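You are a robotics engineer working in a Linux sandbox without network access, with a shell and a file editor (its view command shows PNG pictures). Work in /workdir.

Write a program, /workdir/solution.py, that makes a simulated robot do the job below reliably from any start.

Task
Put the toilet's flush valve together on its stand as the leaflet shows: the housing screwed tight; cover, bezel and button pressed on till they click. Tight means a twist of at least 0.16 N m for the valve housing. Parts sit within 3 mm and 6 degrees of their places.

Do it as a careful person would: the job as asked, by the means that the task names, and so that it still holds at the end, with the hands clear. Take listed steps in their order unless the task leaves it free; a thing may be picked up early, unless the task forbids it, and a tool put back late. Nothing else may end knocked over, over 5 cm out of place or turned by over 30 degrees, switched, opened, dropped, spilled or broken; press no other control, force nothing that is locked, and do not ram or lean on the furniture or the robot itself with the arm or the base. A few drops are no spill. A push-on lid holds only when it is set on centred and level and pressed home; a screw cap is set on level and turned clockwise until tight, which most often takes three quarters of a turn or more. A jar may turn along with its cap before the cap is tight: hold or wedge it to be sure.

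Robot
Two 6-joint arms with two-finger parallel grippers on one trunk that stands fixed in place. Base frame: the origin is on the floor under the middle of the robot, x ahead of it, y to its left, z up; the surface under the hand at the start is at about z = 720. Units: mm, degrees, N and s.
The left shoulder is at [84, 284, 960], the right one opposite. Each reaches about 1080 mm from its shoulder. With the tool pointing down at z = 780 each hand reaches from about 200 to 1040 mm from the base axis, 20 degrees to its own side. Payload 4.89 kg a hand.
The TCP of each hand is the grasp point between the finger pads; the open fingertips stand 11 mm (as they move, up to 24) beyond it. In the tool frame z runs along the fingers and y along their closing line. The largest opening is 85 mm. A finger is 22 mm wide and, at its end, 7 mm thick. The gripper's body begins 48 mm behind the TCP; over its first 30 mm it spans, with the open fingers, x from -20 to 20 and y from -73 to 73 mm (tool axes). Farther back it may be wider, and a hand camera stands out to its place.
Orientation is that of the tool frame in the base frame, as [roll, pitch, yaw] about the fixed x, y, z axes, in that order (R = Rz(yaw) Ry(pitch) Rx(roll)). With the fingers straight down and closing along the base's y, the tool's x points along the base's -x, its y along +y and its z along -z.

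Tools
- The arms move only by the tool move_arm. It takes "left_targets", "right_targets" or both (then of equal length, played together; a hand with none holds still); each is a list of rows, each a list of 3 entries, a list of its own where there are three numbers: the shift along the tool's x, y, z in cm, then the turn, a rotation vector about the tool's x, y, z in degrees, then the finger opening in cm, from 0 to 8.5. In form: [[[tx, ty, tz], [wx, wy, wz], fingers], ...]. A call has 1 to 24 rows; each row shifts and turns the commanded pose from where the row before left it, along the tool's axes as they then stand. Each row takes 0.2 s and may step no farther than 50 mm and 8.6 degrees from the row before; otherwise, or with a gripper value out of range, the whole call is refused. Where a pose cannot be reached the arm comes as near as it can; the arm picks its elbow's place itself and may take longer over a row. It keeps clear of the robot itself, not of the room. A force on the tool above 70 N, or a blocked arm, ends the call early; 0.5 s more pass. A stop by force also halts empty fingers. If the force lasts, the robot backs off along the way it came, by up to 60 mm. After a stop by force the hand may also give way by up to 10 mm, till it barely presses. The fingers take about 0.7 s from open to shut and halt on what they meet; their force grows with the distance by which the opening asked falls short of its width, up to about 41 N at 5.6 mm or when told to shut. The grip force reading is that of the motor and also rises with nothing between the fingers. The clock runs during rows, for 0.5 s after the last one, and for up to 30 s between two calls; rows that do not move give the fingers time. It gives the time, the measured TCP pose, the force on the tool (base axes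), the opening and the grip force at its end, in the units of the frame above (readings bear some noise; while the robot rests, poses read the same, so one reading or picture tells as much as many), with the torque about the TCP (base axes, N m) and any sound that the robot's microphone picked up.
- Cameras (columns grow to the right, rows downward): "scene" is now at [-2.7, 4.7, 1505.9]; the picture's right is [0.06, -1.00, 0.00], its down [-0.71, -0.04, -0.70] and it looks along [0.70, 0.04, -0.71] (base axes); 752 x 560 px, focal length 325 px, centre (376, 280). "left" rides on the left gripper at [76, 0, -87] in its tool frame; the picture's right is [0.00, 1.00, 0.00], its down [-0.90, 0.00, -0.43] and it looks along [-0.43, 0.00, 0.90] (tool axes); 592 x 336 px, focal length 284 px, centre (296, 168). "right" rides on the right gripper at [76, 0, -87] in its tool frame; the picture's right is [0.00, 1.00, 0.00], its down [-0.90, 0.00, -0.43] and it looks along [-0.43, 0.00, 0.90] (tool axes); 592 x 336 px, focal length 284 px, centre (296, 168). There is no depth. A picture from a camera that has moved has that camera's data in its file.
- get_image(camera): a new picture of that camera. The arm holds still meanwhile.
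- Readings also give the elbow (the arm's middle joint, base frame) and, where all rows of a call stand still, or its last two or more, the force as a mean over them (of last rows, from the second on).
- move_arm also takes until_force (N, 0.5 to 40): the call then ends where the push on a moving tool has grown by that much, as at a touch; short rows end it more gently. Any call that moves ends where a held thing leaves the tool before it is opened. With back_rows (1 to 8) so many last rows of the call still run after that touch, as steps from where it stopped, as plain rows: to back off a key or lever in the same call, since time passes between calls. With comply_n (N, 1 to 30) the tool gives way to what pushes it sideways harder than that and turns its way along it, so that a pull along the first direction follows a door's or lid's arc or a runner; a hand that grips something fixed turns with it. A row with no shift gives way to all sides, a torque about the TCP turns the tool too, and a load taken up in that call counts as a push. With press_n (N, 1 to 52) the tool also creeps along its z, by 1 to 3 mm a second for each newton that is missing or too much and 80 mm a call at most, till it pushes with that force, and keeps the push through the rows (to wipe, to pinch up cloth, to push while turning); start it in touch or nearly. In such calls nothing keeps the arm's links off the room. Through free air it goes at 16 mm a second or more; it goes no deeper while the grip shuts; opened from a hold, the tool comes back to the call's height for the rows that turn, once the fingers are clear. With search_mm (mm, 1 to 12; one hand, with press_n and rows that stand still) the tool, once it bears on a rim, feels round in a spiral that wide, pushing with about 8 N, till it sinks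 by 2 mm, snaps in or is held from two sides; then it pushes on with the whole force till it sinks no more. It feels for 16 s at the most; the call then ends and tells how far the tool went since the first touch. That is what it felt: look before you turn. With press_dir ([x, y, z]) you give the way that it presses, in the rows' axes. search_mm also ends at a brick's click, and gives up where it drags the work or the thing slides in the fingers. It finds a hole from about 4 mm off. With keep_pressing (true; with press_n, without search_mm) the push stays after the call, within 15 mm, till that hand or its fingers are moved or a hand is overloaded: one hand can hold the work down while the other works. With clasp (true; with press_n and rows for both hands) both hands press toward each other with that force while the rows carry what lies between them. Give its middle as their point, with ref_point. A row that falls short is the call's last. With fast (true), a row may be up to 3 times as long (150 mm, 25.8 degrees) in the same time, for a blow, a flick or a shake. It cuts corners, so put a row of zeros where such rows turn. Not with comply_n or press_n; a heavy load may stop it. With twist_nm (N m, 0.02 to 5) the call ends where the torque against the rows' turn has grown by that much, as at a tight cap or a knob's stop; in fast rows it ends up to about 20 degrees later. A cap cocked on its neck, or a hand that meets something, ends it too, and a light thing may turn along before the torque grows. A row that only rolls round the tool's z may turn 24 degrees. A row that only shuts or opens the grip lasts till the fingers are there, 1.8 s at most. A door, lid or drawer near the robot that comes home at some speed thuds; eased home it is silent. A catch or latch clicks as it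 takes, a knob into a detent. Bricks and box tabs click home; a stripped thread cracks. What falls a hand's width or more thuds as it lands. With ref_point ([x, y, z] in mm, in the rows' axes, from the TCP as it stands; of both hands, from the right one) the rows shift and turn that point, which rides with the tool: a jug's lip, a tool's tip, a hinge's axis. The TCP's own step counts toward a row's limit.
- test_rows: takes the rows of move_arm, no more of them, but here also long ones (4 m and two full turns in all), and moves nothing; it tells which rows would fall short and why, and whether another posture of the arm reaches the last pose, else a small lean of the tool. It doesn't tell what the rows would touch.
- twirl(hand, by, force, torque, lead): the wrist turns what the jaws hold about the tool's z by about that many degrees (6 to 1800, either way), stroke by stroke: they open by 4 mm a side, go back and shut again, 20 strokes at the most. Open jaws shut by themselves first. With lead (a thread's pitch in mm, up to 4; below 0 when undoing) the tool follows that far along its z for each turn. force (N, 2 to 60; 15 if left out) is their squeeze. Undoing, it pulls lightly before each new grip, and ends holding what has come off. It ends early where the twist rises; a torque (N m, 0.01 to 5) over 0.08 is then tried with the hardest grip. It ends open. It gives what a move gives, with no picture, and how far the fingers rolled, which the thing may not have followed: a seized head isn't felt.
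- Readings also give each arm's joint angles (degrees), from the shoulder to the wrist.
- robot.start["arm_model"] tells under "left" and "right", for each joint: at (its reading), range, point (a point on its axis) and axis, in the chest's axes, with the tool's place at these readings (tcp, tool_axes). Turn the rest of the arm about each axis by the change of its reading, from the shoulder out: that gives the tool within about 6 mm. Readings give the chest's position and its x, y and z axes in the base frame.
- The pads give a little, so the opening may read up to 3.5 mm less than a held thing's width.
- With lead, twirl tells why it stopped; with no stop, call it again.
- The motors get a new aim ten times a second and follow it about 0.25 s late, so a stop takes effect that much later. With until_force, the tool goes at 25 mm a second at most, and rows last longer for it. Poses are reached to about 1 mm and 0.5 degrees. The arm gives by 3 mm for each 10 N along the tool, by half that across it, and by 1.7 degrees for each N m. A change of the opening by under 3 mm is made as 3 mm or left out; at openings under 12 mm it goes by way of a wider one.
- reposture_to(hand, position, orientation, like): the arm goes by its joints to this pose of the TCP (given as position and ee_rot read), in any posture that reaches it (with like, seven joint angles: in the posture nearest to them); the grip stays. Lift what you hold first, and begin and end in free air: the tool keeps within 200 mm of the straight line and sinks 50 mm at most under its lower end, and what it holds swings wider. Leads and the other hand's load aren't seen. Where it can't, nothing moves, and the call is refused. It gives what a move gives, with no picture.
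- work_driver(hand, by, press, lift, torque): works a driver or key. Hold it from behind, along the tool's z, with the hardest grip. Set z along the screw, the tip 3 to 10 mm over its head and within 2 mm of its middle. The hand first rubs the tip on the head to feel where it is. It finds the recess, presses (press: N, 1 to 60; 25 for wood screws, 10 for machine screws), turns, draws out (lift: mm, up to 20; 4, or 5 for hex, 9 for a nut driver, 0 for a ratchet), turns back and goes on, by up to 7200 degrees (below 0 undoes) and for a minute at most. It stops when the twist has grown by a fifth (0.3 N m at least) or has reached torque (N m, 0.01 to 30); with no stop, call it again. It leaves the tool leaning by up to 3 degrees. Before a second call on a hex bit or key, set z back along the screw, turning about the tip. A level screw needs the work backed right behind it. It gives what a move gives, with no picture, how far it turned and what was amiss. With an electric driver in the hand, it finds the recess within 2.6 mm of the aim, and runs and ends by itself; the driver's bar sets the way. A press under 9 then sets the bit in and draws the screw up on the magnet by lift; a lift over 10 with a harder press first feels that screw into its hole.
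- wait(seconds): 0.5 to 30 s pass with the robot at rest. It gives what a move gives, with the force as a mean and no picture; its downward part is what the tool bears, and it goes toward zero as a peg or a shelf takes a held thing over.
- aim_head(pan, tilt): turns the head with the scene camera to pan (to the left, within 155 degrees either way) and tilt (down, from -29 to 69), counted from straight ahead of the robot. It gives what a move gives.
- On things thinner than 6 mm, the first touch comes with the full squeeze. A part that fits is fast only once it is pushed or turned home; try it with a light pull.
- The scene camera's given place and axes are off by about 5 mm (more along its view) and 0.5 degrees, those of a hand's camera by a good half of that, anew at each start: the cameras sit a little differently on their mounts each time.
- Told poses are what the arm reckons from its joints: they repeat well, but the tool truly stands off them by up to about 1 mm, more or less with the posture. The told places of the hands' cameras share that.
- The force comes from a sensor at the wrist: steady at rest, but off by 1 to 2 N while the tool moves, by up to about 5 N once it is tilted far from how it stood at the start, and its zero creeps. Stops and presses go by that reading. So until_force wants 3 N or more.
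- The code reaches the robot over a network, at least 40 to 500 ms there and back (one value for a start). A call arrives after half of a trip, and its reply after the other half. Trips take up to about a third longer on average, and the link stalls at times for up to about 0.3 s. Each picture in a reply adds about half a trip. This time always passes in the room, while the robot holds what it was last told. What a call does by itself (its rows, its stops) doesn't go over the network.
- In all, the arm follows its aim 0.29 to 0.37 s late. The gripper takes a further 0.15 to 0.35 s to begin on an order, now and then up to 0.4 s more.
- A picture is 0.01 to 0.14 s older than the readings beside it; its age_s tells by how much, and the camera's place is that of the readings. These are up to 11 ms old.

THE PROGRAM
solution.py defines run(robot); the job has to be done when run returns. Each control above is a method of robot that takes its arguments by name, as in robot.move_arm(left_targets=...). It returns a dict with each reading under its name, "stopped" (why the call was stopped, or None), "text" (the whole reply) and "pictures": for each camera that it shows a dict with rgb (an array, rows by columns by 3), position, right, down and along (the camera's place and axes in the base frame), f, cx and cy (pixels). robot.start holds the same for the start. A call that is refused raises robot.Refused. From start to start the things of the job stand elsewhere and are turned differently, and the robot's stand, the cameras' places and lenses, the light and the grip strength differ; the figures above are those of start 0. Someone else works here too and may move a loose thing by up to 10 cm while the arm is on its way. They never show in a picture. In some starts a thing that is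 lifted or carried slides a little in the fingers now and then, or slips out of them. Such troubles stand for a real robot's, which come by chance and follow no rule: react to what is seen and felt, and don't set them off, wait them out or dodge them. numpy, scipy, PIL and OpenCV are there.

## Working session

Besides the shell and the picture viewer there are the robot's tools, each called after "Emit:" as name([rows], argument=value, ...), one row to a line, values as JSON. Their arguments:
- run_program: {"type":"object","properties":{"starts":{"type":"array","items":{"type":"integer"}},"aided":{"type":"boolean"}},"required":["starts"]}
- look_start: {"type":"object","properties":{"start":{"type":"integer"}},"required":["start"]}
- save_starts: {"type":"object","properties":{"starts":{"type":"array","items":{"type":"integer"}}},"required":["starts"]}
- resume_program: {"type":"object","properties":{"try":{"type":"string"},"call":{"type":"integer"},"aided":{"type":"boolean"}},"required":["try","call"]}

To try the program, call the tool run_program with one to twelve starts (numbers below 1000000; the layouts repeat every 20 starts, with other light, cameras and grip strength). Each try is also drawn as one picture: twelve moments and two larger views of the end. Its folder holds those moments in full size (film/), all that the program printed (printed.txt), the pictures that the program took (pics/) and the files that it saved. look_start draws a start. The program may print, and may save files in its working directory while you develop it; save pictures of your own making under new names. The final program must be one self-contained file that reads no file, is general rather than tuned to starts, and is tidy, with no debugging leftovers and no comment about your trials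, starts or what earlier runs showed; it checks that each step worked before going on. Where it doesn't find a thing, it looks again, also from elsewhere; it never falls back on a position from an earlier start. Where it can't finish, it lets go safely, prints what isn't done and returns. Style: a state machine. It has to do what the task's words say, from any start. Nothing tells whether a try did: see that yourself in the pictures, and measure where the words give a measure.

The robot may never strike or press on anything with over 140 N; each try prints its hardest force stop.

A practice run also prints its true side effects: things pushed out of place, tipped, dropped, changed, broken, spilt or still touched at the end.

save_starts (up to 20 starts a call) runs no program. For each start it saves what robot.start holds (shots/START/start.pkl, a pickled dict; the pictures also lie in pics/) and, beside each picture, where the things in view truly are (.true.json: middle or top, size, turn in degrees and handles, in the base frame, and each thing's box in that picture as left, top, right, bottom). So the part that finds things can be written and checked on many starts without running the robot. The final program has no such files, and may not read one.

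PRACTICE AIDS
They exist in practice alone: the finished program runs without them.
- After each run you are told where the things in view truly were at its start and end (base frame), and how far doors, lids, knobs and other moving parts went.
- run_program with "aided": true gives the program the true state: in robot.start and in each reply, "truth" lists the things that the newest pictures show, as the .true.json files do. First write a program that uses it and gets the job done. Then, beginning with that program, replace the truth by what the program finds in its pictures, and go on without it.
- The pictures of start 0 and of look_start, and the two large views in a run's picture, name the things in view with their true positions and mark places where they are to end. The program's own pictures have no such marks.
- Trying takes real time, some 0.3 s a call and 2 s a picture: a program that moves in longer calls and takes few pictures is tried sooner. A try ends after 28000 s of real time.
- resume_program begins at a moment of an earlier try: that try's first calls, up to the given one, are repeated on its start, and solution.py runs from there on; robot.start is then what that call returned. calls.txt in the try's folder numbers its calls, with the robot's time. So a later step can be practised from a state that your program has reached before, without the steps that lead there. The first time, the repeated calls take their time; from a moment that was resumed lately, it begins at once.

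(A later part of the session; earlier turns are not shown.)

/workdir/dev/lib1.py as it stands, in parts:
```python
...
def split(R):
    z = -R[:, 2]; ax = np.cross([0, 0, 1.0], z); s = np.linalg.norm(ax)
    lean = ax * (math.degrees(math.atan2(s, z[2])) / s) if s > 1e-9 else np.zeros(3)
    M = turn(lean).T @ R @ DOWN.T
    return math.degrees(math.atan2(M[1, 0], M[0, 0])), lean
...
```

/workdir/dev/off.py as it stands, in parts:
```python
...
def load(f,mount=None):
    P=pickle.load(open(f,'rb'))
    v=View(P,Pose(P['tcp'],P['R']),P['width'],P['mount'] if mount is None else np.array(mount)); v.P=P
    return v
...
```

View /workdir/pics/m.jpg

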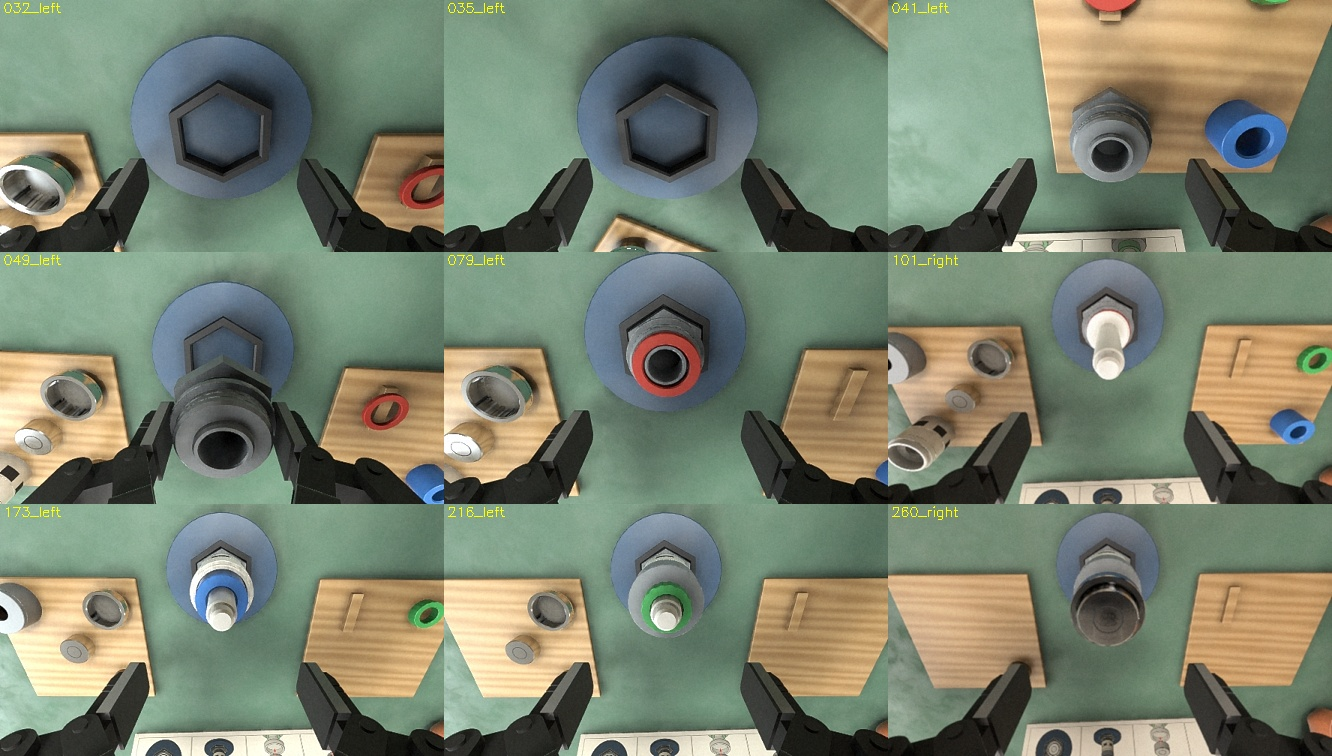

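Emit:
run_program(starts=[120,121,122,123,124,125,126,127,128,129])

```text
start 120: the program ran to its end; ended at 482 s after 233 calls; force stops 0; side effects: none; picture: runs/051_start120/film.png
truly, at the start (base frame, mm): valve stand middle [685.0, 120.0, 732.0], turned -90.0 degrees; valve seat middle [775.0, 290.0, 752.0], turned -90.0 degrees; rubber seal middle [670.0, 290.0, 739.0], turned -90.0 degrees; valve piston middle [787.0, -40.0, 787.0], turned -90.0 degrees; valve float middle [775.0, 390.0, 744.0], turned -90.0 degrees; spacer ring middle [670.0, 390.0, 735.0], turned -90.0 degrees; valve housing middle [789.0, -164.0, 758.0], turned -90.0 degrees; valve cover middle [661.0, -164.0, 744.0], turned -90.0 degrees; button bezel middle [661.0, -36.0, 742.0], turned -90.0 degrees; flush button middle [725.0, -96.0, 738.0], turned -90.0 degrees; housing board middle [725.0, -100.0, 734.0], turned -90.0 degrees; seal board middle [725.0, 340.0, 728.0], turned -90.0 degrees
truly, at the end (base frame, mm): valve stand middle [685.0, 120.0, 732.0], turned -90.0 degrees; valve seat middle [685.0, 120.0, 757.0], turned -92.0 degrees; valve piston middle [686.0, 120.0, 820.0], turned -148.0 degrees; spacer ring middle [686.0, 120.0, 852.0], turned -89.0 degrees; valve housing middle [685.0, 120.0, 793.0], turned 100.0 degrees; valve cover middle [685.0, 120.0, 831.0], turned -89.0 degrees; button bezel middle [686.0, 120.0, 879.0], turned -90.0 degrees; flush button middle [686.0, 120.0, 892.0], turned -88.0 degrees; seal board middle [725.0, 340.0, 728.0], turned -90.0 degrees
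valve seat: fitted
rubber seal: fitted
valve piston: fitted
valve housing: tight at 0.29 N m
valve housing: fitted
carry: stopped in row 7 (left hand): the held thing left the tool; the commanded pose is now the measured one
valve float: slipped out of the fingers
valve float: fitted
valve cover: clicked
valve cover: fitted
spacer ring: fitted
button bezel: clicked
button bezel: fitted
flush button: clicked
flush button: fitted
The flush valve is put together.

start 121: the program ran to its end; ended at 435 s after 225 calls; force stops 0; side effects: none; picture: runs/051_start121/film.png
truly, at the start (base frame, mm): valve stand middle [635.0, 70.0, 732.0], turned -90.0 degrees; valve seat middle [725.0, 240.0, 752.0], turned -90.0 degrees; rubber seal middle [620.0, 240.0, 739.0], turned -90.0 degrees; valve piston middle [737.0, -90.0, 787.0], turned -90.0 degrees; valve float middle [725.0, 340.0, 744.0], turned -90.0 degrees; spacer ring middle [620.0, 340.0, 735.0], turned -90.0 degrees; valve housing middle [739.0, -214.0, 758.0], turned -90.0 degrees; valve cover middle [611.0, -214.0, 744.0], turned -90.0 degrees; button bezel middle [611.0, -86.0, 742.0], turned -90.0 degrees; flush button middle [675.0, -146.0, 738.0], turned -90.0 degrees; housing board middle [675.0, -150.0, 734.0], turned -90.0 degrees; seal board middle [675.0, 290.0, 728.0], turned -90.0 degrees; flush valve leaflet middle [961.0, 77.0, 853.0], turned -92.0 degrees
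truly, at the end (base frame, mm): valve stand middle [635.0, 70.0, 732.0], turned -90.0 degrees; valve seat middle [635.0, 70.0, 757.0], turned -91.0 degrees; spacer ring middle [636.0, 70.0, 852.0], turned -89.0 degrees; valve housing middle [635.0, 70.0, 793.0], turned 97.0 degrees; valve cover middle [635.0, 70.0, 831.0], turned -82.0 degrees; button bezel middle [636.0, 70.0, 879.0], turned -89.0 degrees; flush button middle [636.0, 70.0, 892.0], turned -90.0 degrees; seal board middle [675.0, 290.0, 728.0], turned -90.0 degrees; housing board middle [675.0, -150.0, 734.0], turned -90.0 degrees
valve seat: fitted
rubber seal: fitted
valve piston: fitted
valve housing: tight at 0.26 N m
valve housing: fitted
valve float: fitted
valve cover: clicked
valve cover: fitted
spacer ring: fitted
button bezel: clicked
button bezel: fitted
flush button: clicked
flush button: fitted
The flush valve is put together.

start 122: the program ran to its end; ended at 462 s after 240 calls; force stops 0; side effects: none; picture: runs/051_start122/film.png
truly, at the start (base frame, mm): valve stand middle [735.0, 70.0, 732.0], turned -90.0 degrees; valve seat middle [825.0, 240.0, 752.0], turned -90.0 degrees; rubber seal middle [720.0, 240.0, 739.0], turned -90.0 degrees; valve piston middle [837.0, -90.0, 787.0], turned -90.0 degrees; valve float middle [825.0, 340.0, 744.0], turned -90.0 degrees; spacer ring middle [720.0, 340.0, 735.0], turned -90.0 degrees; valve housing middle [839.0, -214.0, 758.0], turned -90.0 degrees; valve cover middle [711.0, -214.0, 744.0], turned -90.0 degrees; button bezel middle [711.0, -86.0, 742.0], turned -90.0 degrees; flush button middle [775.0, -146.0, 738.0], turned -90.0 degrees; seal board middle [775.0, 290.0, 728.0], turned -90.0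 degrees; housing board middle [775.0, -150.0, 734.0], turned -90.0 degrees
truly, at the end (base frame, mm): valve stand middle [735.0, 70.0, 732.0], turned -90.0 degrees; valve seat middle [735.0, 70.0, 757.0], turned -91.0 degrees; valve piston middle [736.0, 70.0, 820.0], turned -90.0 degrees; spacer ring middle [736.0, 70.0, 852.0], turned -90.0 degrees; valve housing middle [735.0, 70.0, 793.0], turned 95.0 degrees; valve cover middle [735.0, 70.0, 831.0], turned -89.0 degrees; button bezel middle [736.0, 70.0, 879.0], turned -88.0 degrees; flush button middle [736.0, 70.0, 892.0], turned -80.0 degrees; seal board middle [775.0, 290.0, 728.0], turned -90.0 degrees
valve seat: fitted
rubber seal: fitted
valve piston: fitted
valve housing: tight at 0.27 N m
valve housing: fitted
valve float: fitted
valve cover: clicked
valve cover: fitted
spacer ring: fitted
button bezel: clicked
button bezel: fitted
carry: stopped in row 4 (right hand): the held thing left the tool; the commanded pose is now the measured one
flush button: slipped out of the fingers
flush button: clicked
flush button: fitted
The flush valve is put together.

start 123: the program ran to its end; ended at 417 s after 216 calls; force stops 0; side effects: none; picture: runs/051_start123/film.png
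truly, at the start (base frame, mm): valve stand middle [685.0, -30.0, 732.0], turned -90.0 degrees; valve seat middle [775.0, 140.0, 752.0], turned -90.0 degrees; rubber seal middle [670.0, 140.0, 739.0], turned -90.0 degrees; valve piston middle [787.0, -190.0, 787.0], turned -90.0 degrees; valve float middle [775.0, 240.0, 744.0], turned -90.0 degrees; spacer ring middle [670.0, 240.0, 735.0], turned -90.0 degrees; valve housing middle [789.0, -314.0, 758.0], turned -90.0 degrees; valve cover middle [661.0, -314.0, 744.0], turned -90.0 degrees; button bezel middle [661.0, -186.0, 742.0], turned -90.0 degrees; flush button middle [725.0, -246.0, 738.0], turned -90.0 degrees; housing board middle [725.0, -250.0, 734.0], turned -90.0 degrees; seal board middle [725.0, 190.0, 728.0], turned -90.0 degrees
truly, at the end (base frame, mm): valve stand middle [685.0, -30.0, 732.0], turned -90.0 degrees; valve seat middle [685.0, -30.0, 757.0], turned -92.0 degrees; valve piston middle [686.0, -30.0, 820.0], turned -82.0 degrees; spacer ring middle [686.0, -29.0, 852.0], turned -89.0 degrees; valve housing middle [685.0, -30.0, 793.0], turned 92.0 degrees; valve cover middle [685.0, -30.0, 831.0], turned -89.0 degrees; button bezel middle [686.0, -30.0, 879.0], turned -90.0 degrees; flush button middle [686.0, -30.0, 892.0], turned -90.0 degrees; housing board middle [725.0, -250.0, 734.0], turned -90.0 degrees; seal board middle [725.0, 190.0, 728.0], turned -90.0 degrees
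valve seat: fitted
rubber seal: fitted
valve piston: fitted
valve housing: tight at 0.30 N m
valve housing: fitted
valve float: fitted
valve cover: clicked
valve cover: fitted
spacer ring: fitted
button bezel: clicked
button bezel: fitted
flush button: clicked
flush button: fitted
The flush valve is put together.

start 124: the program ran to its end; ended at 428 s after 234 calls; force stops 0; side effects: none; picture: runs/051_start124/film.png
truly, at the start (base frame, mm): valve stand middle [685.0, -30.0, 732.0], turned -90.0 degrees; valve seat middle [775.0, 140.0, 752.0], turned -90.0 degrees; rubber seal middle [670.0, 140.0, 739.0], turned -90.0 degrees; valve piston middle [787.0, -190.0, 787.0], turned -90.0 degrees; valve float middle [775.0, 240.0, 744.0], turned -90.0 degrees; spacer ring middle [670.0, 240.0, 735.0], turned -90.0 degrees; valve housing middle [789.0, -314.0, 758.0], turned -90.0 degrees; valve cover middle [661.0, -314.0, 744.0], turned -90.0 degrees; button bezel middle [661.0, -186.0, 742.0], turned -90.0 degrees; flush button middle [725.0, -246.0, 738.0], turned -90.0 degrees; housing board middle [725.0, -250.0, 734.0], turned -90.0 degrees; seal board middle [725.0, 190.0, 728.0], turned -90.0 degrees
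truly, at the end (base frame, mm): valve stand middle [685.0, -30.0, 732.0], turned -90.0 degrees; valve seat middle [685.0, -30.0, 757.0], turned -92.0 degrees; valve piston middle [686.0, -30.0, 820.0], turned -92.0 degrees; spacer ring middle [686.0, -30.0, 852.0], turned -90.0 degrees; valve housing middle [685.0, -30.0, 793.0], turned 98.0 degrees; valve cover middle [685.0, -30.0, 831.0], turned -90.0 degrees; button bezel middle [686.0, -30.0, 879.0], turned -90.0 degrees; flush button middle [686.0, -30.0, 892.0], turned -89.0 degrees; housing board middle [725.0, -250.0, 734.0], turned -90.0 degrees; seal board middle [725.0, 190.0, 728.0], turned -90.0 degrees
valve seat: fitted
rubber seal: fitted
valve piston: fitted
carry: stopped in row 5 (right hand): the held thing left the tool; the commanded pose is now the measured one
valve housing: slipped out of the fingers
valve housing: tight at 0.29 N m
valve housing: fitted
valve float: fitted
valve cover: clicked
valve cover: fitted
spacer ring: fitted
button bezel: clicked
button bezel: fitted
flush button: clicked
flush button: fitted
The flush valve is put together.

start 125: the program ran to its end; ended at 403 s after 219 calls; force stops 0; side effects: none; picture: runs/051_start125/film.png
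truly, at the start (base frame, mm): valve stand middle [735.0, 20.0, 732.0], turned -90.0 degrees; valve seat middle [825.0, 190.0, 752.0], turned -90.0 degrees; rubber seal middle [720.0, 190.0, 739.0], turned -90.0 degrees; valve piston middle [837.0, -140.0, 787.0], turned -90.0 degrees; valve float middle [825.0, 290.0, 744.0], turned -90.0 degrees; spacer ring middle [720.0, 290.0, 735.0], turned -90.0 degrees; valve housing middle [839.0, -264.0, 758.0], turned -90.0 degrees; valve cover middle [711.0, -264.0, 744.0], turned -90.0 degrees; button bezel middle [711.0, -136.0, 742.0], turned -90.0 degrees; flush button middle [775.0, -196.0, 738.0], turned -90.0 degrees; seal board middle [775.0, 240.0, 728.0], turned -90.0 degrees; housing board middle [775.0, -200.0, 734.0], turned -90.0 degrees
truly, at the end (base frame, mm): valve stand middle [735.0, 20.0, 732.0], turned -90.0 degrees; valve seat middle [735.0, 20.0, 757.0], turned -91.0 degrees; spacer ring middle [736.0, 20.0, 852.0], turned -90.0 degrees; valve housing middle [735.0, 20.0, 793.0], turned 97.0 degrees; valve cover middle [735.0, 20.0, 831.0], turned -89.0 degrees; button bezel middle [736.0, 21.0, 879.0], turned -90.0 degrees; flush button middle [736.0, 21.0, 892.0], turned -90.0 degrees; seal board middle [775.0, 240.0, 728.0], turned -90.0 degrees; housing board middle [775.0, -200.0, 734.0], turned -90.0 degrees
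valve seat: fitted
rubber seal: fitted
valve piston: fitted
valve housing: tight at 0.27 N m
valve housing: fitted
valve float: fitted
valve cover: clicked
valve cover: fitted
spacer ring: fitted
button bezel: clicked
button bezel: fitted
flush button: clicked
flush button: fitted
The flush valve is put together.

start 126: the program ran to its end; ended at 371 s after 219 calls; force stops 0; side effects: none; picture: runs/051_start126/film.png
truly, at the start (base frame, mm): valve stand middle [635.0, -80.0, 732.0], turned -90.0 degrees; valve seat middle [725.0, 90.0, 752.0], turned -90.0 degrees; rubber seal middle [620.0, 90.0, 739.0], turned -90.0 degrees; valve piston middle [737.0, -240.0, 787.0], turned -90.0 degrees; valve float middle [725.0, 190.0, 744.0], turned -90.0 degrees; spacer ring middle [620.0, 190.0, 735.0], turned -90.0 degrees; valve housing middle [739.0, -364.0, 758.0], turned -90.0 degrees; valve cover middle [611.0, -364.0, 744.0], turned -90.0 degrees; button bezel middle [611.0, -236.0, 742.0], turned -90.0 degrees; flush button middle [675.0, -296.0, 738.0], turned -90.0 degrees; seal board middle [675.0, 140.0, 728.0], turned -90.0 degrees; housing board middle [675.0, -300.0, 734.0], turned -90.0 degrees; flush valve leaflet middle [947.0, -32.0, 853.0], turned -91.0 degrees; small towel middle [937.0, 385.0, 742.0], its own corners [[907.0, 383.0, 723.0], [821.0, 321.0, 751.0], [868.0, 346.0, 779.0], [1025.0, 513.0, 728.0]], 26% lying open
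truly, at the end (base frame, mm): valve stand middle [635.0, -80.0, 732.0], turned -90.0 degrees; valve seat middle [635.0, -80.0, 757.0], turned -92.0 degrees; valve piston middle [636.0, -80.0, 820.0], turned -93.0 degrees; spacer ring middle [636.0, -79.0, 852.0], turned -90.0 degrees; valve housing middle [635.0, -80.0, 793.0], turned 98.0 degrees; valve cover middle [635.0, -80.0, 831.0], turned -90.0 degrees; button bezel middle [636.0, -80.0, 879.0], turned -90.0 degrees; flush button middle [636.0, -80.0, 892.0], turned -89.0 degrees; housing board middle [675.0, -300.0, 734.0], turned -90.0 degrees; seal board middle [675.0, 140.0, 728.0], turned -90.0 degrees
valve seat: fitted
rubber seal: fitted
valve piston: fitted
valve housing: tight at 0.26 N m
valve housing: fitted
valve float: fitted
valve cover: clicked
valve cover: fitted
spacer ring: fitted
button bezel: clicked
button bezel: fitted
flush button: clicked
flush button: fitted
The flush valve is put together.

start 127: the program ran to its end; ended at 444 s after 223 calls; force stops 0; side effects: none; picture: runs/051_start127/film.png
truly, at the start (base frame, mm): valve stand middle [735.0, 20.0, 732.0], turned -90.0 degrees; valve seat middle [825.0, 190.0, 752.0], turned -90.0 degrees; rubber seal middle [720.0, 190.0, 739.0], turned -90.0 degrees; valve piston middle [837.0, -140.0, 787.0], turned -90.0 degrees; valve float middle [825.0, 290.0, 744.0], turned -90.0 degrees; spacer ring middle [720.0, 290.0, 735.0], turned -90.0 degrees; valve housing middle [839.0, -264.0, 758.0], turned -90.0 degrees; valve cover middle [711.0, -264.0, 744.0], turned -90.0 degrees; button bezel middle [711.0, -136.0, 742.0], turned -90.0 degrees; flush button middle [775.0, -196.0, 738.0],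 turned -90.0 degrees; seal board middle [775.0, 240.0, 728.0], turned -90.0 degrees; housing board middle [775.0, -200.0, 734.0], turned -90.0 degrees
truly, at the end (base frame, mm): valve stand middle [735.0, 20.0, 732.0], turned -90.0 degrees; valve seat middle [735.0, 20.0, 757.0], turned -92.0 degrees; spacer ring middle [736.0, 20.0, 852.0], turned -90.0 degrees; valve housing middle [735.0, 20.0, 793.0], turned 94.0 degrees; valve cover middle [735.0, 20.0, 831.0], turned -89.0 degrees; button bezel middle [736.0, 20.0, 879.0], turned -90.0 degrees; flush button middle [736.0, 20.0, 892.0], turned -82.0 degrees; seal board middle [775.0, 240.0, 728.0], turned -90.0 degrees; housing board middle [775.0, -200.0, 734.0], turned -90.0 degrees
valve seat: fitted
rubber seal: fitted
valve piston: fitted
valve housing: tight at 0.29 N m
valve housing: fitted
valve float: fitted
valve cover: clicked
valve cover: fitted
spacer ring: fitted
button bezel: clicked
button bezel: fitted
flush button: clicked
flush button: fitted
The flush valve is put together.

start 128: the program ran to its end; ended at 427 s after 215 calls; force stops 0; side effects: none; picture: runs/051_start128/film.png
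truly, at the start (base frame, mm): valve stand middle [635.0, 120.0, 732.0], turned -90.0 degrees; valve seat middle [727.0, 294.0, 752.0], turned -89.0 degrees; rubber seal middle [622.0, 293.0, 739.0], turned -89.0 degrees; valve piston middle [737.0, -40.0, 787.0], turned -90.0 degrees; valve float middle [725.0, 394.0, 744.0], turned -89.0 degrees; spacer ring middle [620.0, 393.0, 735.0], turned -89.0 degrees; valve housing middle [739.0, -164.0, 758.0], turned -90.0 degrees; valve cover middle [611.0, -164.0, 744.0], turned -90.0 degrees; button bezel middle [611.0, -36.0, 742.0], turned -90.0 degrees; flush button middle [675.0, -96.0, 738.0], turned -90.0 degrees; housing board middle [675.0, -100.0, 734.0], turned -90.0 degrees; seal board middle [676.0, 343.0, 728.0], turned -89.0 degrees
truly, at the end (base frame, mm): valve stand middle [635.0, 120.0, 732.0], turned -90.0 degrees; valve seat middle [635.0, 120.0, 757.0], turned -92.0 degrees; spacer ring middle [636.0, 120.0, 852.0], turned -89.0 degrees; valve housing middle [635.0, 120.0, 793.0], turned 92.0 degrees; valve cover middle [635.0, 120.0, 831.0], turned -90.0 degrees; button bezel middle [636.0, 120.0, 879.0], turned -91.0 degrees; flush button middle [636.0, 120.0, 892.0], turned -90.0 degrees; seal board middle [676.0, 343.0, 728.0], turned -89.0 degrees
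valve seat: fitted
rubber seal: fitted
valve piston: fitted
valve housing: tight at 0.27 N m
valve housing: fitted
valve float: fitted
valve cover: clicked
valve cover: fitted
spacer ring: fitted
button bezel: clicked
button bezel: fitted
flush button: clicked
flush button: fitted
The flush valve is put together.

start 129: the program ran to its end; ended at 381 s after 221 calls; force stops 0; side effects: none; picture: runs/051_start129/film.png
truly, at the start (base frame, mm): valve stand middle [666.0, 120.0, 732.0], turned -88.0 degrees; valve seat middle [775.0, 290.0, 752.0], turned -90.0 degrees; rubber seal middle [670.0, 290.0, 739.0], turned -90.0 degrees; valve piston middle [787.0, -40.0, 787.0], turned -90.0 degrees; valve float middle [775.0, 390.0, 744.0], turned -90.0 degrees; spacer ring middle [670.0, 390.0, 735.0], turned -90.0 degrees; valve housing middle [789.0, -164.0, 758.0], turned -90.0 degrees; valve cover middle [661.0, -164.0, 744.0], turned -90.0 degrees; button bezel middle [661.0, -36.0, 742.0], turned -90.0 degrees; flush button middle [725.0, -96.0, 738.0], turned -90.0 degrees; housing board middle [725.0, -100.0, 734.0], turned -90.0 degrees; seal board middle [725.0, 340.0, 728.0], turned -90.0 degrees
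truly, at the end (base frame, mm): valve stand middle [666.0, 120.0, 732.0], turned -88.0 degrees; valve seat middle [666.0, 120.0, 757.0], turned -89.0 degrees; valve piston middle [667.0, 119.0, 820.0], turned -92.0 degrees; spacer ring middle [666.0, 119.0, 852.0], turned -91.0 degrees; valve housing middle [666.0, 120.0, 793.0], turned 90.0 degrees; valve cover middle [666.0, 120.0, 831.0], turned -89.0 degrees; button bezel middle [667.0, 119.0, 879.0], turned -90.0 degrees; flush button middle [667.0, 119.0, 892.0], turned -91.0 degrees; seal board middle [725.0, 340.0, 728.0], turned -90.0 degrees
valve seat: fitted
rubber seal: fitted
valve piston: fitted
valve housing: tight at 0.29 N m
valve housing: fitted
valve float: fitted
valve cover: clicked
valve cover: fitted
spacer ring: fitted
button bezel: clicked
button bezel: fitted
flush button: clicked
flush button: fitted
The flush valve is put together.
```

```bash
cd /workdir; sed -n 60,209p src/a_geo.py; cat src/c_vis.py
```

```text
    return np.array([place[0], place[1], z], float)


def either_way(*sizes):
    """Zero, then each size with both signs."""
    return [0] + [sign * size for size in sizes for sign in (1, -1)]


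def slab(start, ray, low, high):
    """Where along rays a coordinate enters and leaves a range."""
    ray = np.where(np.abs(ray) < 1e-9, 1e-9, ray)
    a, b = (low - start) / ray, (high - start) / ray
    return np.minimum(a, b), np.maximum(a, b)


class Pose:
    """A place and an orientation."""

    def __init__(self, place, R=None):
        self.place = np.array(place, float)
        self.R = np.eye(3) if R is None else R

    def __matmul__(self, other):
        return Pose(self.outer(other.place), self.R @ other.R)

    def inverse(self):
        return Pose(-self.place @ self.R, self.R.T)

    def outer(self, points):
        return points @ self.R.T + self.place

    def inner(self, points):
        return (points - self.place) @ self.R

    def shifted(self, shift):
        return Pose(self.place + shift, self.R)

    def turned(self, vector, pivot):
        R = turn(vector)
        return Pose(pivot + R @ (self.place - pivot), R @ self.R)

    def resembles(self, other):
        return gap(self.place, other.place) < 20 and np.linalg.norm(turn_of(self.R.T @ other.R)) < 28

    @property
    def axis(self):
        return self.R[:, 2]

    @property
    def tilt(self):
        return math.degrees(math.acos(np.clip(self.R[2, 2], -1, 1)))

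    @property
    def yaw(self):
        return yaw_and_lean(self.R @ FINGERS_DOWN)[0]


def circle(radius, z, count):
    """Points and tangents round the z axis."""
    a = np.linspace(0, 2 * np.pi, count, endpoint=False) + 0.05
    return np.c_[radius * np.cos(a), radius * np.sin(a), np.full(count, z)], np.c_[-np.sin(a), np.cos(a), 0 * a]


class Shape:
    """A body round the z axis, with its foot at z = 0, as a camera sees it.

    tubes and nuts are its round and six-sided pieces (inner and outer radius, bottom, top); circles and
    hexagons are its sharp edges (radius, height); faces are circles on its plain faces, for the colour."""

    FLATS = np.array([[0.0, 1.0, 0.0], [0.866, 0.5, 0.0], [0.866, -0.5, 0.0]])

    def __init__(self, tint, tubes, circles, faces, nuts=(), hexagons=(), chrome=False):
        self.tint, self.tubes, self.nuts, self.chrome = tint, tubes, nuts, chrome
        self.radius = max(piece[1] for piece in [*tubes, *nuts])
        self.height = max(piece[3] for piece in [*tubes, *nuts])
        self.middle = UP * self.height / 2
        lines = [circle(r, z, int(np.clip(3 * r, 30, 120))) for r, z in circles]
        along = np.linspace(-0.5, 0.5, 12)
        for flat, z in hexagons:
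            for side in range(6):
                R = turn(60 * side * UP)
                lines.append((np.c_[along * flat, np.full(12, flat), np.full(12, z)] @ R.T, np.tile(R[:, 0], (12, 1))))
        self.lines = lines
        self.faces = np.vstack([circle(r, z, 12)[0] for r, z in faces])
        self.hull = np.vstack([circle(outer * scale, z, 24)[0]
                               for pieces, scale in ((tubes, 1.0), (nuts, 1.15))
                               for _, outer, bottom, top in pieces
                               for z in np.linspace(bottom, top, 2 + int(top - bottom) // 15)])

    def hides(self, points, eye):
        """Which of the points the body hides from an eye; all in the body's frame."""
        ray = eye - points
        points = points + ray / np.linalg.norm(ray, axis=1, keepdims=True)
        hidden = np.zeros(len(points), bool)
        a = (ray[:, :2] ** 2).sum(1) + 1e-9
        nearest = -(points[:, :2] * ray[:, :2]).sum(1) / a
        miss = ((points[:, :2] + nearest[:, None] * ray[:, :2]) ** 2).sum(1)
        for k, (inner, outer, bottom, top) in enumerate([*self.tubes, *self.nuts]):
            is_round = k < len(self.tubes)
            if is_round:
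                half = np.sqrt(np.maximum((outer - 0.3) ** 2 - miss, 0) / a)
                spans = [(nearest - half, nearest + half)]
            else:
                spans = [slab(points @ n, ray @ n, 0.3 - outer, outer - 0.3) for n in self.FLATS]
            spans.append(slab(points[:, 2], ray[:, 2], bottom + 0.2, top - 0.2))
            enter = np.maximum(np.max([span[0] for span in spans], 0), 0)
            leave = np.minimum(np.min([span[1] for span in spans], 0), 1)
            ends = points + np.stack([enter, leave])[..., None] * ray
            off_axis = np.hypot(ends[..., 0], ends[..., 1]) if is_round else np.abs(ends @ self.FLATS.T).max(-1)
            hidden |= (enter < leave) & ((off_axis.max(0) > inner + 0.3) | (inner == 0))
        return hidden

    def mirrors_the_bench(self, pose):
        """Chrome on its side does, and then does not show all of its edges."""
        return self.chrome and abs(pose.axis[2]) < 0.8

    def skin(self, pose, eye):
        """Points in the base frame at which an eye sees the body's colour. Chrome has it only where it faces up."""
        seen = ~self.hides(self.faces, pose.inner(eye))
        if self.chrome:
            across = self.faces[:, :2] / self.radius
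            seen &= np.where(np.hypot(*across.T) > 0.99, across @ pose.R[2, :2], abs(pose.axis[2])) > 0.55
        return pose.outer(self.faces[seen])

    def edges(self, eye):
        """Points and tangents of the edges and silhouettes that an eye sees; all in the body's frame.

        Edges that fall on one another count once."""
        lines = list(self.lines)
        reach, bearing = math.hypot(eye[0], eye[1]), math.atan2(eye[1], eye[0])
        for _, r, bottom, top in self.tubes:
            if top - bottom > 9 and r + 3 < reach:
                z = np.arange(bottom + 1.5, top - 1.0, 2.5)
                for a in (bearing - math.acos(r / reach), bearing + math.acos(r / reach)):
                    lines.append((np.c_[0 * z + r * math.cos(a), 0 * z + r * math.sin(a), z], np.tile(UP, (len(z), 1))))
        points, tangents = np.vstack([line[0] for line in lines]), np.vstack([line[1] for line in lines])
        seen = np.flatnonzero(~self.hides(points, eye))
        rays = points[seen] - eye
        cells = np.round(rays / np.linalg.norm(rays, axis=1, keepdims=True) * np.linalg.norm(eye - self.middle) / 2)
        seen = np.sort(seen[np.unique(cells @ (1, 1e3, 1e6), return_index=True)[1]])
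        return points[seen], tangents[seen]

    def span(self, pose):
        """The lowest and the highest z of the body at a pose."""
        rise, slope = pose.axis[2], math.hypot(*pose.axis[:2])
        heights = [z * rise + sign * piece[1] * slope
                   for piece in [*self.tubes, *self.nuts] for z in piece[2:] for sign in (-1, 1)]
        return pose.place[2] + min(heights), pose.place[2] + max(heights)


# ------------------------------------------------------------------------------------------ vision

def sample(image, uv):
    """Bilinear samples of an image at pixel places of any shape (..., 2)."""
    flat = uv.reshape(-1, 2).astype(np.float32)
    count = len(flat)
    flat = np.concatenate([flat, np.zeros((512 - count % 512, 2), np.float32)]).reshape(-1, 512, 2)
    out = cv2.remap(image, flat, None, cv2.INTER_LINEAR, borderMode=cv2.BORDER_CONSTANT)
    return out.reshape(-1, *image.shape[2:])[:count].reshape(*uv.shape[:-1], *image.shape[2:])


def tip_reach(opening):
    """How far the fingertips stand beyond the TCP at an opening."""
    return math.sqrt(57.15 ** 2 - (opening / 2 - 5.5) ** 2) - 32.55


def finger_boxes(opening):
    """Opposite corners, in the tool's frame, of boxes round the fingers and their links."""
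    half, tip = opening / 2, tip_reach(opening)
    boxes = np.array([[(-12.5, half - 1, tip - 39), (12.5, half + 14, tip + 1.5)],
                      [(-19, half + 1, -75), (19, half + 36, tip - 36)]])
    return np.concatenate([boxes, boxes * [1, -1, 1]])


def shades(rgb):
    """Log red/green, log blue/green and log brightness of a picture."""
    level = np.log(cv2.GaussianBlur(rgb.astype(np.float32), (0, 0), 1.0) + 4.0)
    return np.dstack([level[..., ::2] - level[..., 1:2], level.mean(2)])


def mat_shade(rgb):
    """The shade of the mat in a picture of the bench: whatever the colour cast, it is common and the least red."""
    shade = shades(rgb)[::16, ::16].reshape(-1, 3)
    alike = (np.abs(shade[:, None, :2] - shade[:, :2]) < 0.07).all(2)
    return np.median(shade[alike[np.argmax(alike.sum(1) * np.exp(-4 * shade[:, 0]))]], 0)


def tint_masks(rgb, mat):
    """Where a picture shows each of the tints, given about how its camera shows the mat."""
    shade = shades(rgb)
    on_mat = (np.abs(shade[..., :2] - mat[:2]) < 0.12).all(2)
    shade -= np.median(shade[on_mat], 0) if on_mat.mean() > 0.02 else mat
    hue, burnt = shade[..., :2], rgb > 248
    np.maximum(hue, NEUTRAL, out=hue, where=burnt[..., ::2])
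    np.minimum(hue, NEUTRAL, out=hue, where=burnt[..., 1:2])
    return {name: ((shade > low) & (shade < high)).all(2).astype(np.float32) for name, (low, high) in TINTS.items()}


class View:
    """A picture of a hand's camera, with its colours and edges and the place of the fingers in it."""

    def __init__(self, picture, tool, opening, mount, mat):
        self.told = Pose(picture["position"], np.c_[picture["right"], picture["down"], picture["along"]])
        self.f = picture["f"]
        self.middle = np.array([picture["cx"], picture["cy"]]) - 0.5
        self.tool, self.opening = tool, opening
        self.remount(mount)
        rgb = picture["rgb"].astype(np.float32)
        self.size = np.array(rgb.shape[1::-1])
        self.tints = tint_masks(rgb, mat)

        tone = cv2.GaussianBlur(np.sqrt(rgb * (100.0 / max(np.median(rgb), 20.0)) + 12.0), (0, 0), 0.8)
        self.du = cv2.Sobel(tone, cv2.CV_32F, 1, 0, scale=1 / 8)
        self.dv = cv2.Sobel(tone, cv2.CV_32F, 0, 1, scale=1 / 8)
        uu, vv, uv = (self.du ** 2).sum(2), (self.dv ** 2).sum(2), (self.du * self.dv).sum(2)
        self.grain = max(float(np.sqrt(np.quantile(uu + vv, 0.3))), 0.02)
        lines = np.dstack([uu - vv, 2 * uv]) / (uu + vv + (4.0 * self.grain) ** 2)[..., None]
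        self.lines = cv2.GaussianBlur(lines, (0, 0), 1.0)

    def remount(self, mount):
        """Corrects the told camera by a shift and a turn in its own axes."""
        self.camera = self.told @ Pose(mount[:3], turn(mount[3:]))
        self.eye = self.camera.place

    def project(self, points):
        q = self.camera.inner(points)
        return self.middle + self.f * q[..., :2] / np.maximum(q[..., 2:], 1.0)

    def normals(self, points, tangents):
        d = self.project(points + 0.3 * tangents) - self.project(points)
        d /= np.linalg.norm(d, axis=-1, keepdims=True) + 1e-9
        return np.stack([-d[..., 1], d[..., 0]], -1)

    def shows(self, points, screens=()):
        """Which points lie within the picture, behind neither the fingers nor the screens (shape, pose)."""
        uv = self.project(points)
        free = ((uv > 3) & (uv < self.size - 4)).all(-1)
        eye = self.tool.inner(self.eye)
        ray = self.tool.inner(points) - eye
        for box in finger_boxes(self.opening):
            enter, leave = slab(eye, ray, *box)
            free &= enter.max(-1) >= np.minimum(leave.min(-1), 1.0)
        for shape, pose in screens:
            free &= ~shape.hides(pose.inner(points), pose.inner(self.eye))
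        return free

    def outline(self, shape, pose, screens=()):
        """The edges of a shape that the picture shows, in the shape's frame, and their share of all."""
        points, tangents = shape.edges(pose.inner(self.eye))
        free = self.shows(pose.outer(points), screens)
        return points[free], tangents[free], free.mean()

    def nearest_edges(self, uv, normals, reach):
        """For each place, the way along its normal to an edge of like direction, and that edge's weight."""
        steps = np.arange(-reach - 0.5, reach + 0.51, 0.5)
        at = uv[:, None] + steps[None, :, None] * normals[:, None]
        du, dv = sample(self.du, at), sample(self.dv, at)
        nu, nv = normals[:, 0, None, None], normals[:, 1, None, None]
        across = np.linalg.norm(du * nu + dv * nv, axis=-1)
        along = np.linalg.norm(du * nv - dv * nu, axis=-1)
        mid, before, after = across[:, 1:-1], across[:, :-2], across[:, 2:]
        peak = (mid >= before) & (mid > after) & (mid > 2.0 * along[:, 1:-1]) & (mid > 2.2 * self.grain)
        strength = peak * mid / (mid + 6.0 * self.grain)
        best = (strength * np.exp(-(steps[1:-1] / reach) ** 2)).argmax(1)
        i = np.arange(len(uv))
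        a, b, c = before[i, best], mid[i, best], after[i, best]
        shift = 0.25 * (a - c) / np.minimum(a - 2 * b + c, -1e-6)
        return steps[1:-1][best] + np.clip(shift, -0.25, 0.25), strength[i, best]

    def merit(self, shape, pose, screens=()):
        """How well edges and colour bear out that the shape stands at a pose, from 0 to 1."""
        points, tangents, share = self.outline(shape, pose, screens)
        skin = shape.skin(pose, self.eye)
        skin = skin[self.shows(skin, screens)]
        if len(points) < 30:
            return 0.0
        points = pose.outer(points)
        way, weight = self.nearest_edges(self.project(points), self.normals(points, tangents @ pose.R.T), 1.5)
        colour = sample(self.tints[shape.tint], self.project(skin)).mean() if len(skin) else 1.0
        met = np.mean((weight > 0) & (np.abs(way) < 1.1)) / (0.85 if shape.mirrors_the_bench(pose) else 1.0)
        return min(1.0, met) * min(1.0, colour / 0.5) * min(1.0, share / 0.35)

    def on_paper_or_cloth(self, shape, middle):
        """Whether paper, or cloth in the shape's own colour, shows in place of the bench beside a find."""
        aside = np.outer(shape.radius + np.arange(15, 76, 5), (0, 1, 0))
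        sides = at_height(middle, TABLE) + np.stack([aside, -aside])
        seen = self.shows(sides)
        covered = sample(np.maximum(self.tints["grey"], self.tints[shape.tint]), self.project(sides)) * seen
        return (covered.sum(1) > 0.4 * np.maximum(seen.sum(1), 4)).any()

    def patches(self, shape, things, within):
        """Places within an area that show the most edges in a shape's colour, apart from things (shape, pose)."""
        level = BOARD + min(shape.radius, shape.height / 2)
        pixels = np.dstack(np.meshgrid(*map(np.arange, self.size)))
        rays = np.dstack([(pixels - self.middle) / self.f, np.ones(pixels.shape[:2])]) @ self.camera.R.T
        places = self.eye + rays * (level - self.eye[2]) / rays[..., 2:]
        busy = np.linalg.norm(self.lines, axis=2) * cv2.dilate(self.tints[shape.tint], np.ones((3, 3))) * within(places)
        for other, pose in things:
            outline = cv2.convexHull(self.project(pose.outer(other.hull)).astype(np.int32))
            cv2.fillConvexPoly(busy, outline, 0)
            cv2.polylines(busy, [outline], True, 0, 5)
        size = self.f * max(shape.radius, shape.height / 3) / (self.eye[2] - level)
        busy = cv2.GaussianBlur(busy, (0, 0), 0.8 * size)
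        tops = (busy == cv2.dilate(busy, np.ones((int(size),) * 2))) & (busy > 0.03)
        return [place for place in places[tops][np.argsort(-busy[tops])]
                if gap(place, self.eye) < 330 and self.shows(place)]

    def scores(self, shape, R, places):
        """A quick, tolerant merit for many neighbouring places of a shape, all with one orientation."""
        centre = Pose(places.mean(0), R)
        skin = shape.skin(centre, self.eye) - centre.place
        colour = np.ones(len(places))
        if len(skin):
            colour = sample(self.tints[shape.tint], self.project(places[:, None] + skin)).mean(1)
        scores = np.zeros(len(places))
        likely = colour > 0.3
        if likely.any():
            points, tangents = (part[::3] @ R.T for part in shape.edges(centre.inner(self.eye)))
            nu, nv = self.normals(centre.place + points, tangents).T
            lines = sample(self.lines, self.project(places[likely, None] + points))
            agreement = (lines[..., 0] * (nu ** 2 - nv ** 2) + lines[..., 1] * 2 * nu * nv).mean(1)
            scores[likely] = agreement * np.minimum(1.0, colour[likely] / 0.5)
        return scores


def settle(outlines, spread, first_reach):
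    """Fits small unknowns, of about the given spread, so that outlines fall on the pictures' edges.

    outlines(x) gives a list of (view, points, tangents) in the base frame. Edges are sought within a
    reach in pixels that narrows from round to round."""
    spread = np.array(spread, float)
    x = np.zeros(len(spread))
    for reach in [*range(first_reach, 4, -2), 4, 3, 2, 1.5, 1.5]:
        targets = []
        for view, points, tangents in outlines(x):
            uv, normals = view.project(points), view.normals(points, tangents)
            way, weight = view.nearest_edges(uv, normals, reach)
            targets.append((uv + way[:, None] * normals, normals, weight))
        weight = np.concatenate([target[2] for target in targets])

        def misses(y):
            return np.concatenate([((view.project(points) - goal) * normals).sum(1)
                                   for (view, points, _), (goal, normals, _) in zip(outlines(y), targets)])

        miss = misses(x)
        slope = np.stack([(misses(x + 0.01 * e) - miss) / 0.01 for e in np.eye(len(x))], 1)
        step = np.zeros(len(x))
        for _ in range(4):
            w = weight / (1 + ((miss + slope @ step) / (0.3 * reach)) ** 2)
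            step = -np.linalg.solve(slope.T @ (slope * w[:, None]) + np.diag(spread ** -2.0),
                                    slope.T @ (w * miss) + x / spread ** 2)
        x = x + step
    return x


# Spreads for fit: shifts along three axes, then turns about them. IN_THE_JAWS is in the tool's axes.
ON_A_LEVEL = (4, 4, 0.01, 0.01, 0.01, 4)
UPRIGHT = (4, 4, 2, 0.01, 0.01, 4)
NEARLY_UPRIGHT = (4, 4, 2, 2, 2, 4)
ANYHOW = (6, 6, 6, 8, 8, 8)
IN_THE_JAWS = (3, 1, 2, 0.5, 3, 2)


def fit(views, shape, pose, spread, screens=(), reach=4):
    """Refines a pose of a shape in one or more pictures. Gives the pose and its merit."""
    edges = [view.outline(shape, pose, screens)[:2] for view in views]
    pivot, axes = pose.outer(shape.middle), views[0].tool.R if spread is IN_THE_JAWS else np.eye(3)

    def moved(x):
        return pose.turned(axes @ x[3:], pivot).shifted(axes @ x[:3])

    def outlines(x):
        trial = moved(x)
        return [(view, trial.outer(points), tangents @ trial.R.T) for view, (points, tangents) in zip(views, edges)]

    found = moved(settle(outlines, spread, reach))
    return found, np.mean([view.merit(shape, found, screens) for view in views])


def peaks(view, shape, guesses, reach):
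    """Slides each guessed pose over its level, up to reach either way. Gives likely poses, the best first."""
    found = []
    for guess in guesses:
        step = 1.7 * (view.eye[2] - guess.outer(shape.middle)[2]) / view.f
        line = np.arange(-math.ceil(reach / step), math.ceil(reach / step) + 1) * step
        places = guess.place + np.stack(np.meshgrid(line, line, [0.0]), -1).reshape(-1, 3)
        places = places[view.shows(places + guess.R @ shape.middle)]
        tiles = np.round((places - guess.place) / 50) @ [1, 1000, 0]
        for tile in np.unique(tiles):
            near = places[tiles == tile]
            scores = view.scores(shape, guess.R, near)
            if scores.max() > 0.1:
                found.append((scores.max(), Pose(near[scores.argmax()], guess.R)))
    return [pose for _, pose in sorted(found, key=lambda peak: -peak[0])]


def scan(view, shape, guesses, reach, spread, screens=(), count=3):
    """Finds a shape near guessed poses. Gives (pose, merit) pairs, the best first."""
    finds = [fit([view], shape, pose, spread, screens) for pose in peaks(view, shape, guesses, reach)[:count]]
    return sorted(finds, key=lambda find: -find[1])


def yawed(shape, place, R=np.eye(3)):
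    """Poses of a shape at a place, turned about its axis in all the ways that look different."""
    return [Pose(place, R @ turn(yaw * UP)) for yaw in (range(-30, 30, 10) if shape.nuts else [0])]


def flipped(shape, pose):
    """The pose of a shape that is turned end for end."""
    return pose.turned(180 * pose.R[:, 0], pose.outer(shape.middle))


def tumbled(shape, middle):
    """Poses of a shape about its middle, with its axis pointing every way."""
    pitch = min(15.0, 900 / shape.height)
    poses = []
    for tilt in np.linspace(0, 180, round(180 / pitch) + 1):
        count = max(1, round(360 / pitch * math.sin(math.radians(tilt))))
        for k in range(count):
            R = turn(360 * k / count * UP) @ turn([tilt, 0, 0])
            poses.append(Pose(middle - R @ shape.middle, R))
    return poses


def scan_tumbled(views, shape, middles, screens, count=8):
    """Finds a shape in any orientation near one of some places. Gives (pose, merit) pairs.

    Those come first that account for the most edges."""
    def evidence(find):
        return (find[1] - 0.35) * sum(len(view.outline(shape, find[0], screens)[0]) for view in views)

    guesses = [pose for middle in middles for pose in tumbled(shape, middle)]
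    finds = []
    for view in views:
        for pose in peaks(view, shape, guesses, 20)[:count]:
            pose = fit([view], shape, pose, ANYHOW, screens, 6)[0]
            pose = max(yawed(shape, pose.place, pose.R), key=lambda turned: view.merit(shape, turned, screens))
            finds.append(fit(views, shape, fit(views, shape, pose, ANYHOW, screens, 8)[0], ANYHOW, screens))
    finds += [fit(views, shape, flipped(shape, pose), ANYHOW, screens) for pose, _ in sorted(finds, key=evidence)[-2:]]
    return sorted(finds, key=evidence, reverse=True)
```

```bash
cd /workdir; cmp solution.py runs/051_start129/solution.py && echo same; grep -n "open(\|pickle\|truth\|import \|_D\[" solution.py; ls runs/051_start120/pics | grep -c png; python3 - <<'E'
import glob, json, numpy as np, cv2
rows=[]
for s in range(120,130):
    d=f'runs/051_start{s}'
    fs=sorted(f for f in glob.glob(d+'/pics/*.png') if 'scene' not in f)
    # pictures taken with open fingers over the stand: the colour in the picture's upper middle tells the stage
    best={}
    for f in fs:
        im=cv2.imread(f).astype(np.float32)+4
        c=im[70:210,236:356]
        rg=np.log(c[...,2]/c[...,1]); bg=np.log(c[...,0]/c[...,1])
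        red=(rg>0.7).mean(); blue=((bg>0.42)&(c[...,0]>120)).mean()
        if red>0.08: best['seal']=f
        if blue>0.04 and int(f.split('/')[-1][:3])>120 and 'left' in f: best.setdefault('floats',[]).append(f)
    print(s, best.get('seal'), [f.split('/')[-1] for f in best.get('floats',[])], fs[-1])
E
```

```text
same
7:import math
8:from collections import Counter
9:from dataclasses import dataclass
10:from enum import Enum, auto
11:from itertools import product
13:import cv2
14:import numpy as np
15:from scipy.spatial.transform import Rotation
61
120 runs/051_start120/pics/070_left.png ['163_left.png'] runs/051_start120/pics/265_left.png
121 runs/051_start121/pics/068_left.png [] runs/051_start121/pics/257_left.png
122 runs/051_start122/pics/075_left.png [] runs/051_start122/pics/271_right.png
123 runs/051_start123/pics/067_left.png [] runs/051_start123/pics/247_right.png
124 runs/051_start124/pics/066_left.png ['164_left.png'] runs/051_start124/pics/265_right.png
125 runs/051_start125/pics/067_left.png [] runs/051_start125/pics/248_right.png
126 runs/051_start126/pics/065_left.png [] runs/051_start126/pics/247_right.png
127 runs/051_start127/pics/067_left.png [] runs/051_start127/pics/255_right.png
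128 runs/051_start128/pics/067_left.png [] runs/051_start128/pics/246_left.png
129 runs/051_start129/pics/066_left.png [] runs/051_start129/pics/252_left.png
```

```bash
cd /workdir; python3 - <<'E'
import glob, json, numpy as np, cv2
stand={120:(685,120),121:(635,70),122:(735,70),123:(685,-30),124:(685,-30),125:(735,20),126:(635,-80),127:(735,20),128:(635,120),129:(666,120)}
cols=[]
for s,(x,y) in stand.items():
    tiles=[]
    for f in sorted(glob.glob(f'runs/051_start{s}/pics/*.png')):
        if 'scene' in f: continue
        j=json.load(open(f[:-4]+'.json')); p=np.array(j['position'])
        # the CHECK pictures: TCP 20 mm beyond the stand, camera 76 mm before the TCP
        if abs(p[0]-(x+20-76))<4 and abs(p[1]-y)<4 and int(f.split('/')[-1][:3])>45:
            R=np.c_[j['right'],j['down'],j['along']]
            q=(np.array([x,y,p[2]-135])-p)@R; u,v=(np.array([j['cx'],j['cy']])+j['f']*q[:2]/q[2]).astype(int)
            im=cv2.copyMakeBorder(cv2.imread(f),100,100,100,100,cv2.BORDER_CONSTANT)
            tiles.append(cv2.resize(im[v+100-110:v+100+70,u+10:u+190],(130,130),interpolation=cv2.INTER_AREA))
    print(s,len(tiles))
    tiles=(tiles+[np.zeros((130,130,3),np.uint8)]*10)[:10]
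    row=np.hstack(tiles); cv2.putText(row,str(s),(2,14),0,0.5,(0,255,255),1); cols.append(row)
cv2.imwrite('pics/checks.jpg',np.vstack(cols),[1,90])
E
```

```text
120 9
121 9
122 9
123 8
124 9
125 9
126 9
127 9
128 9
129 9
```

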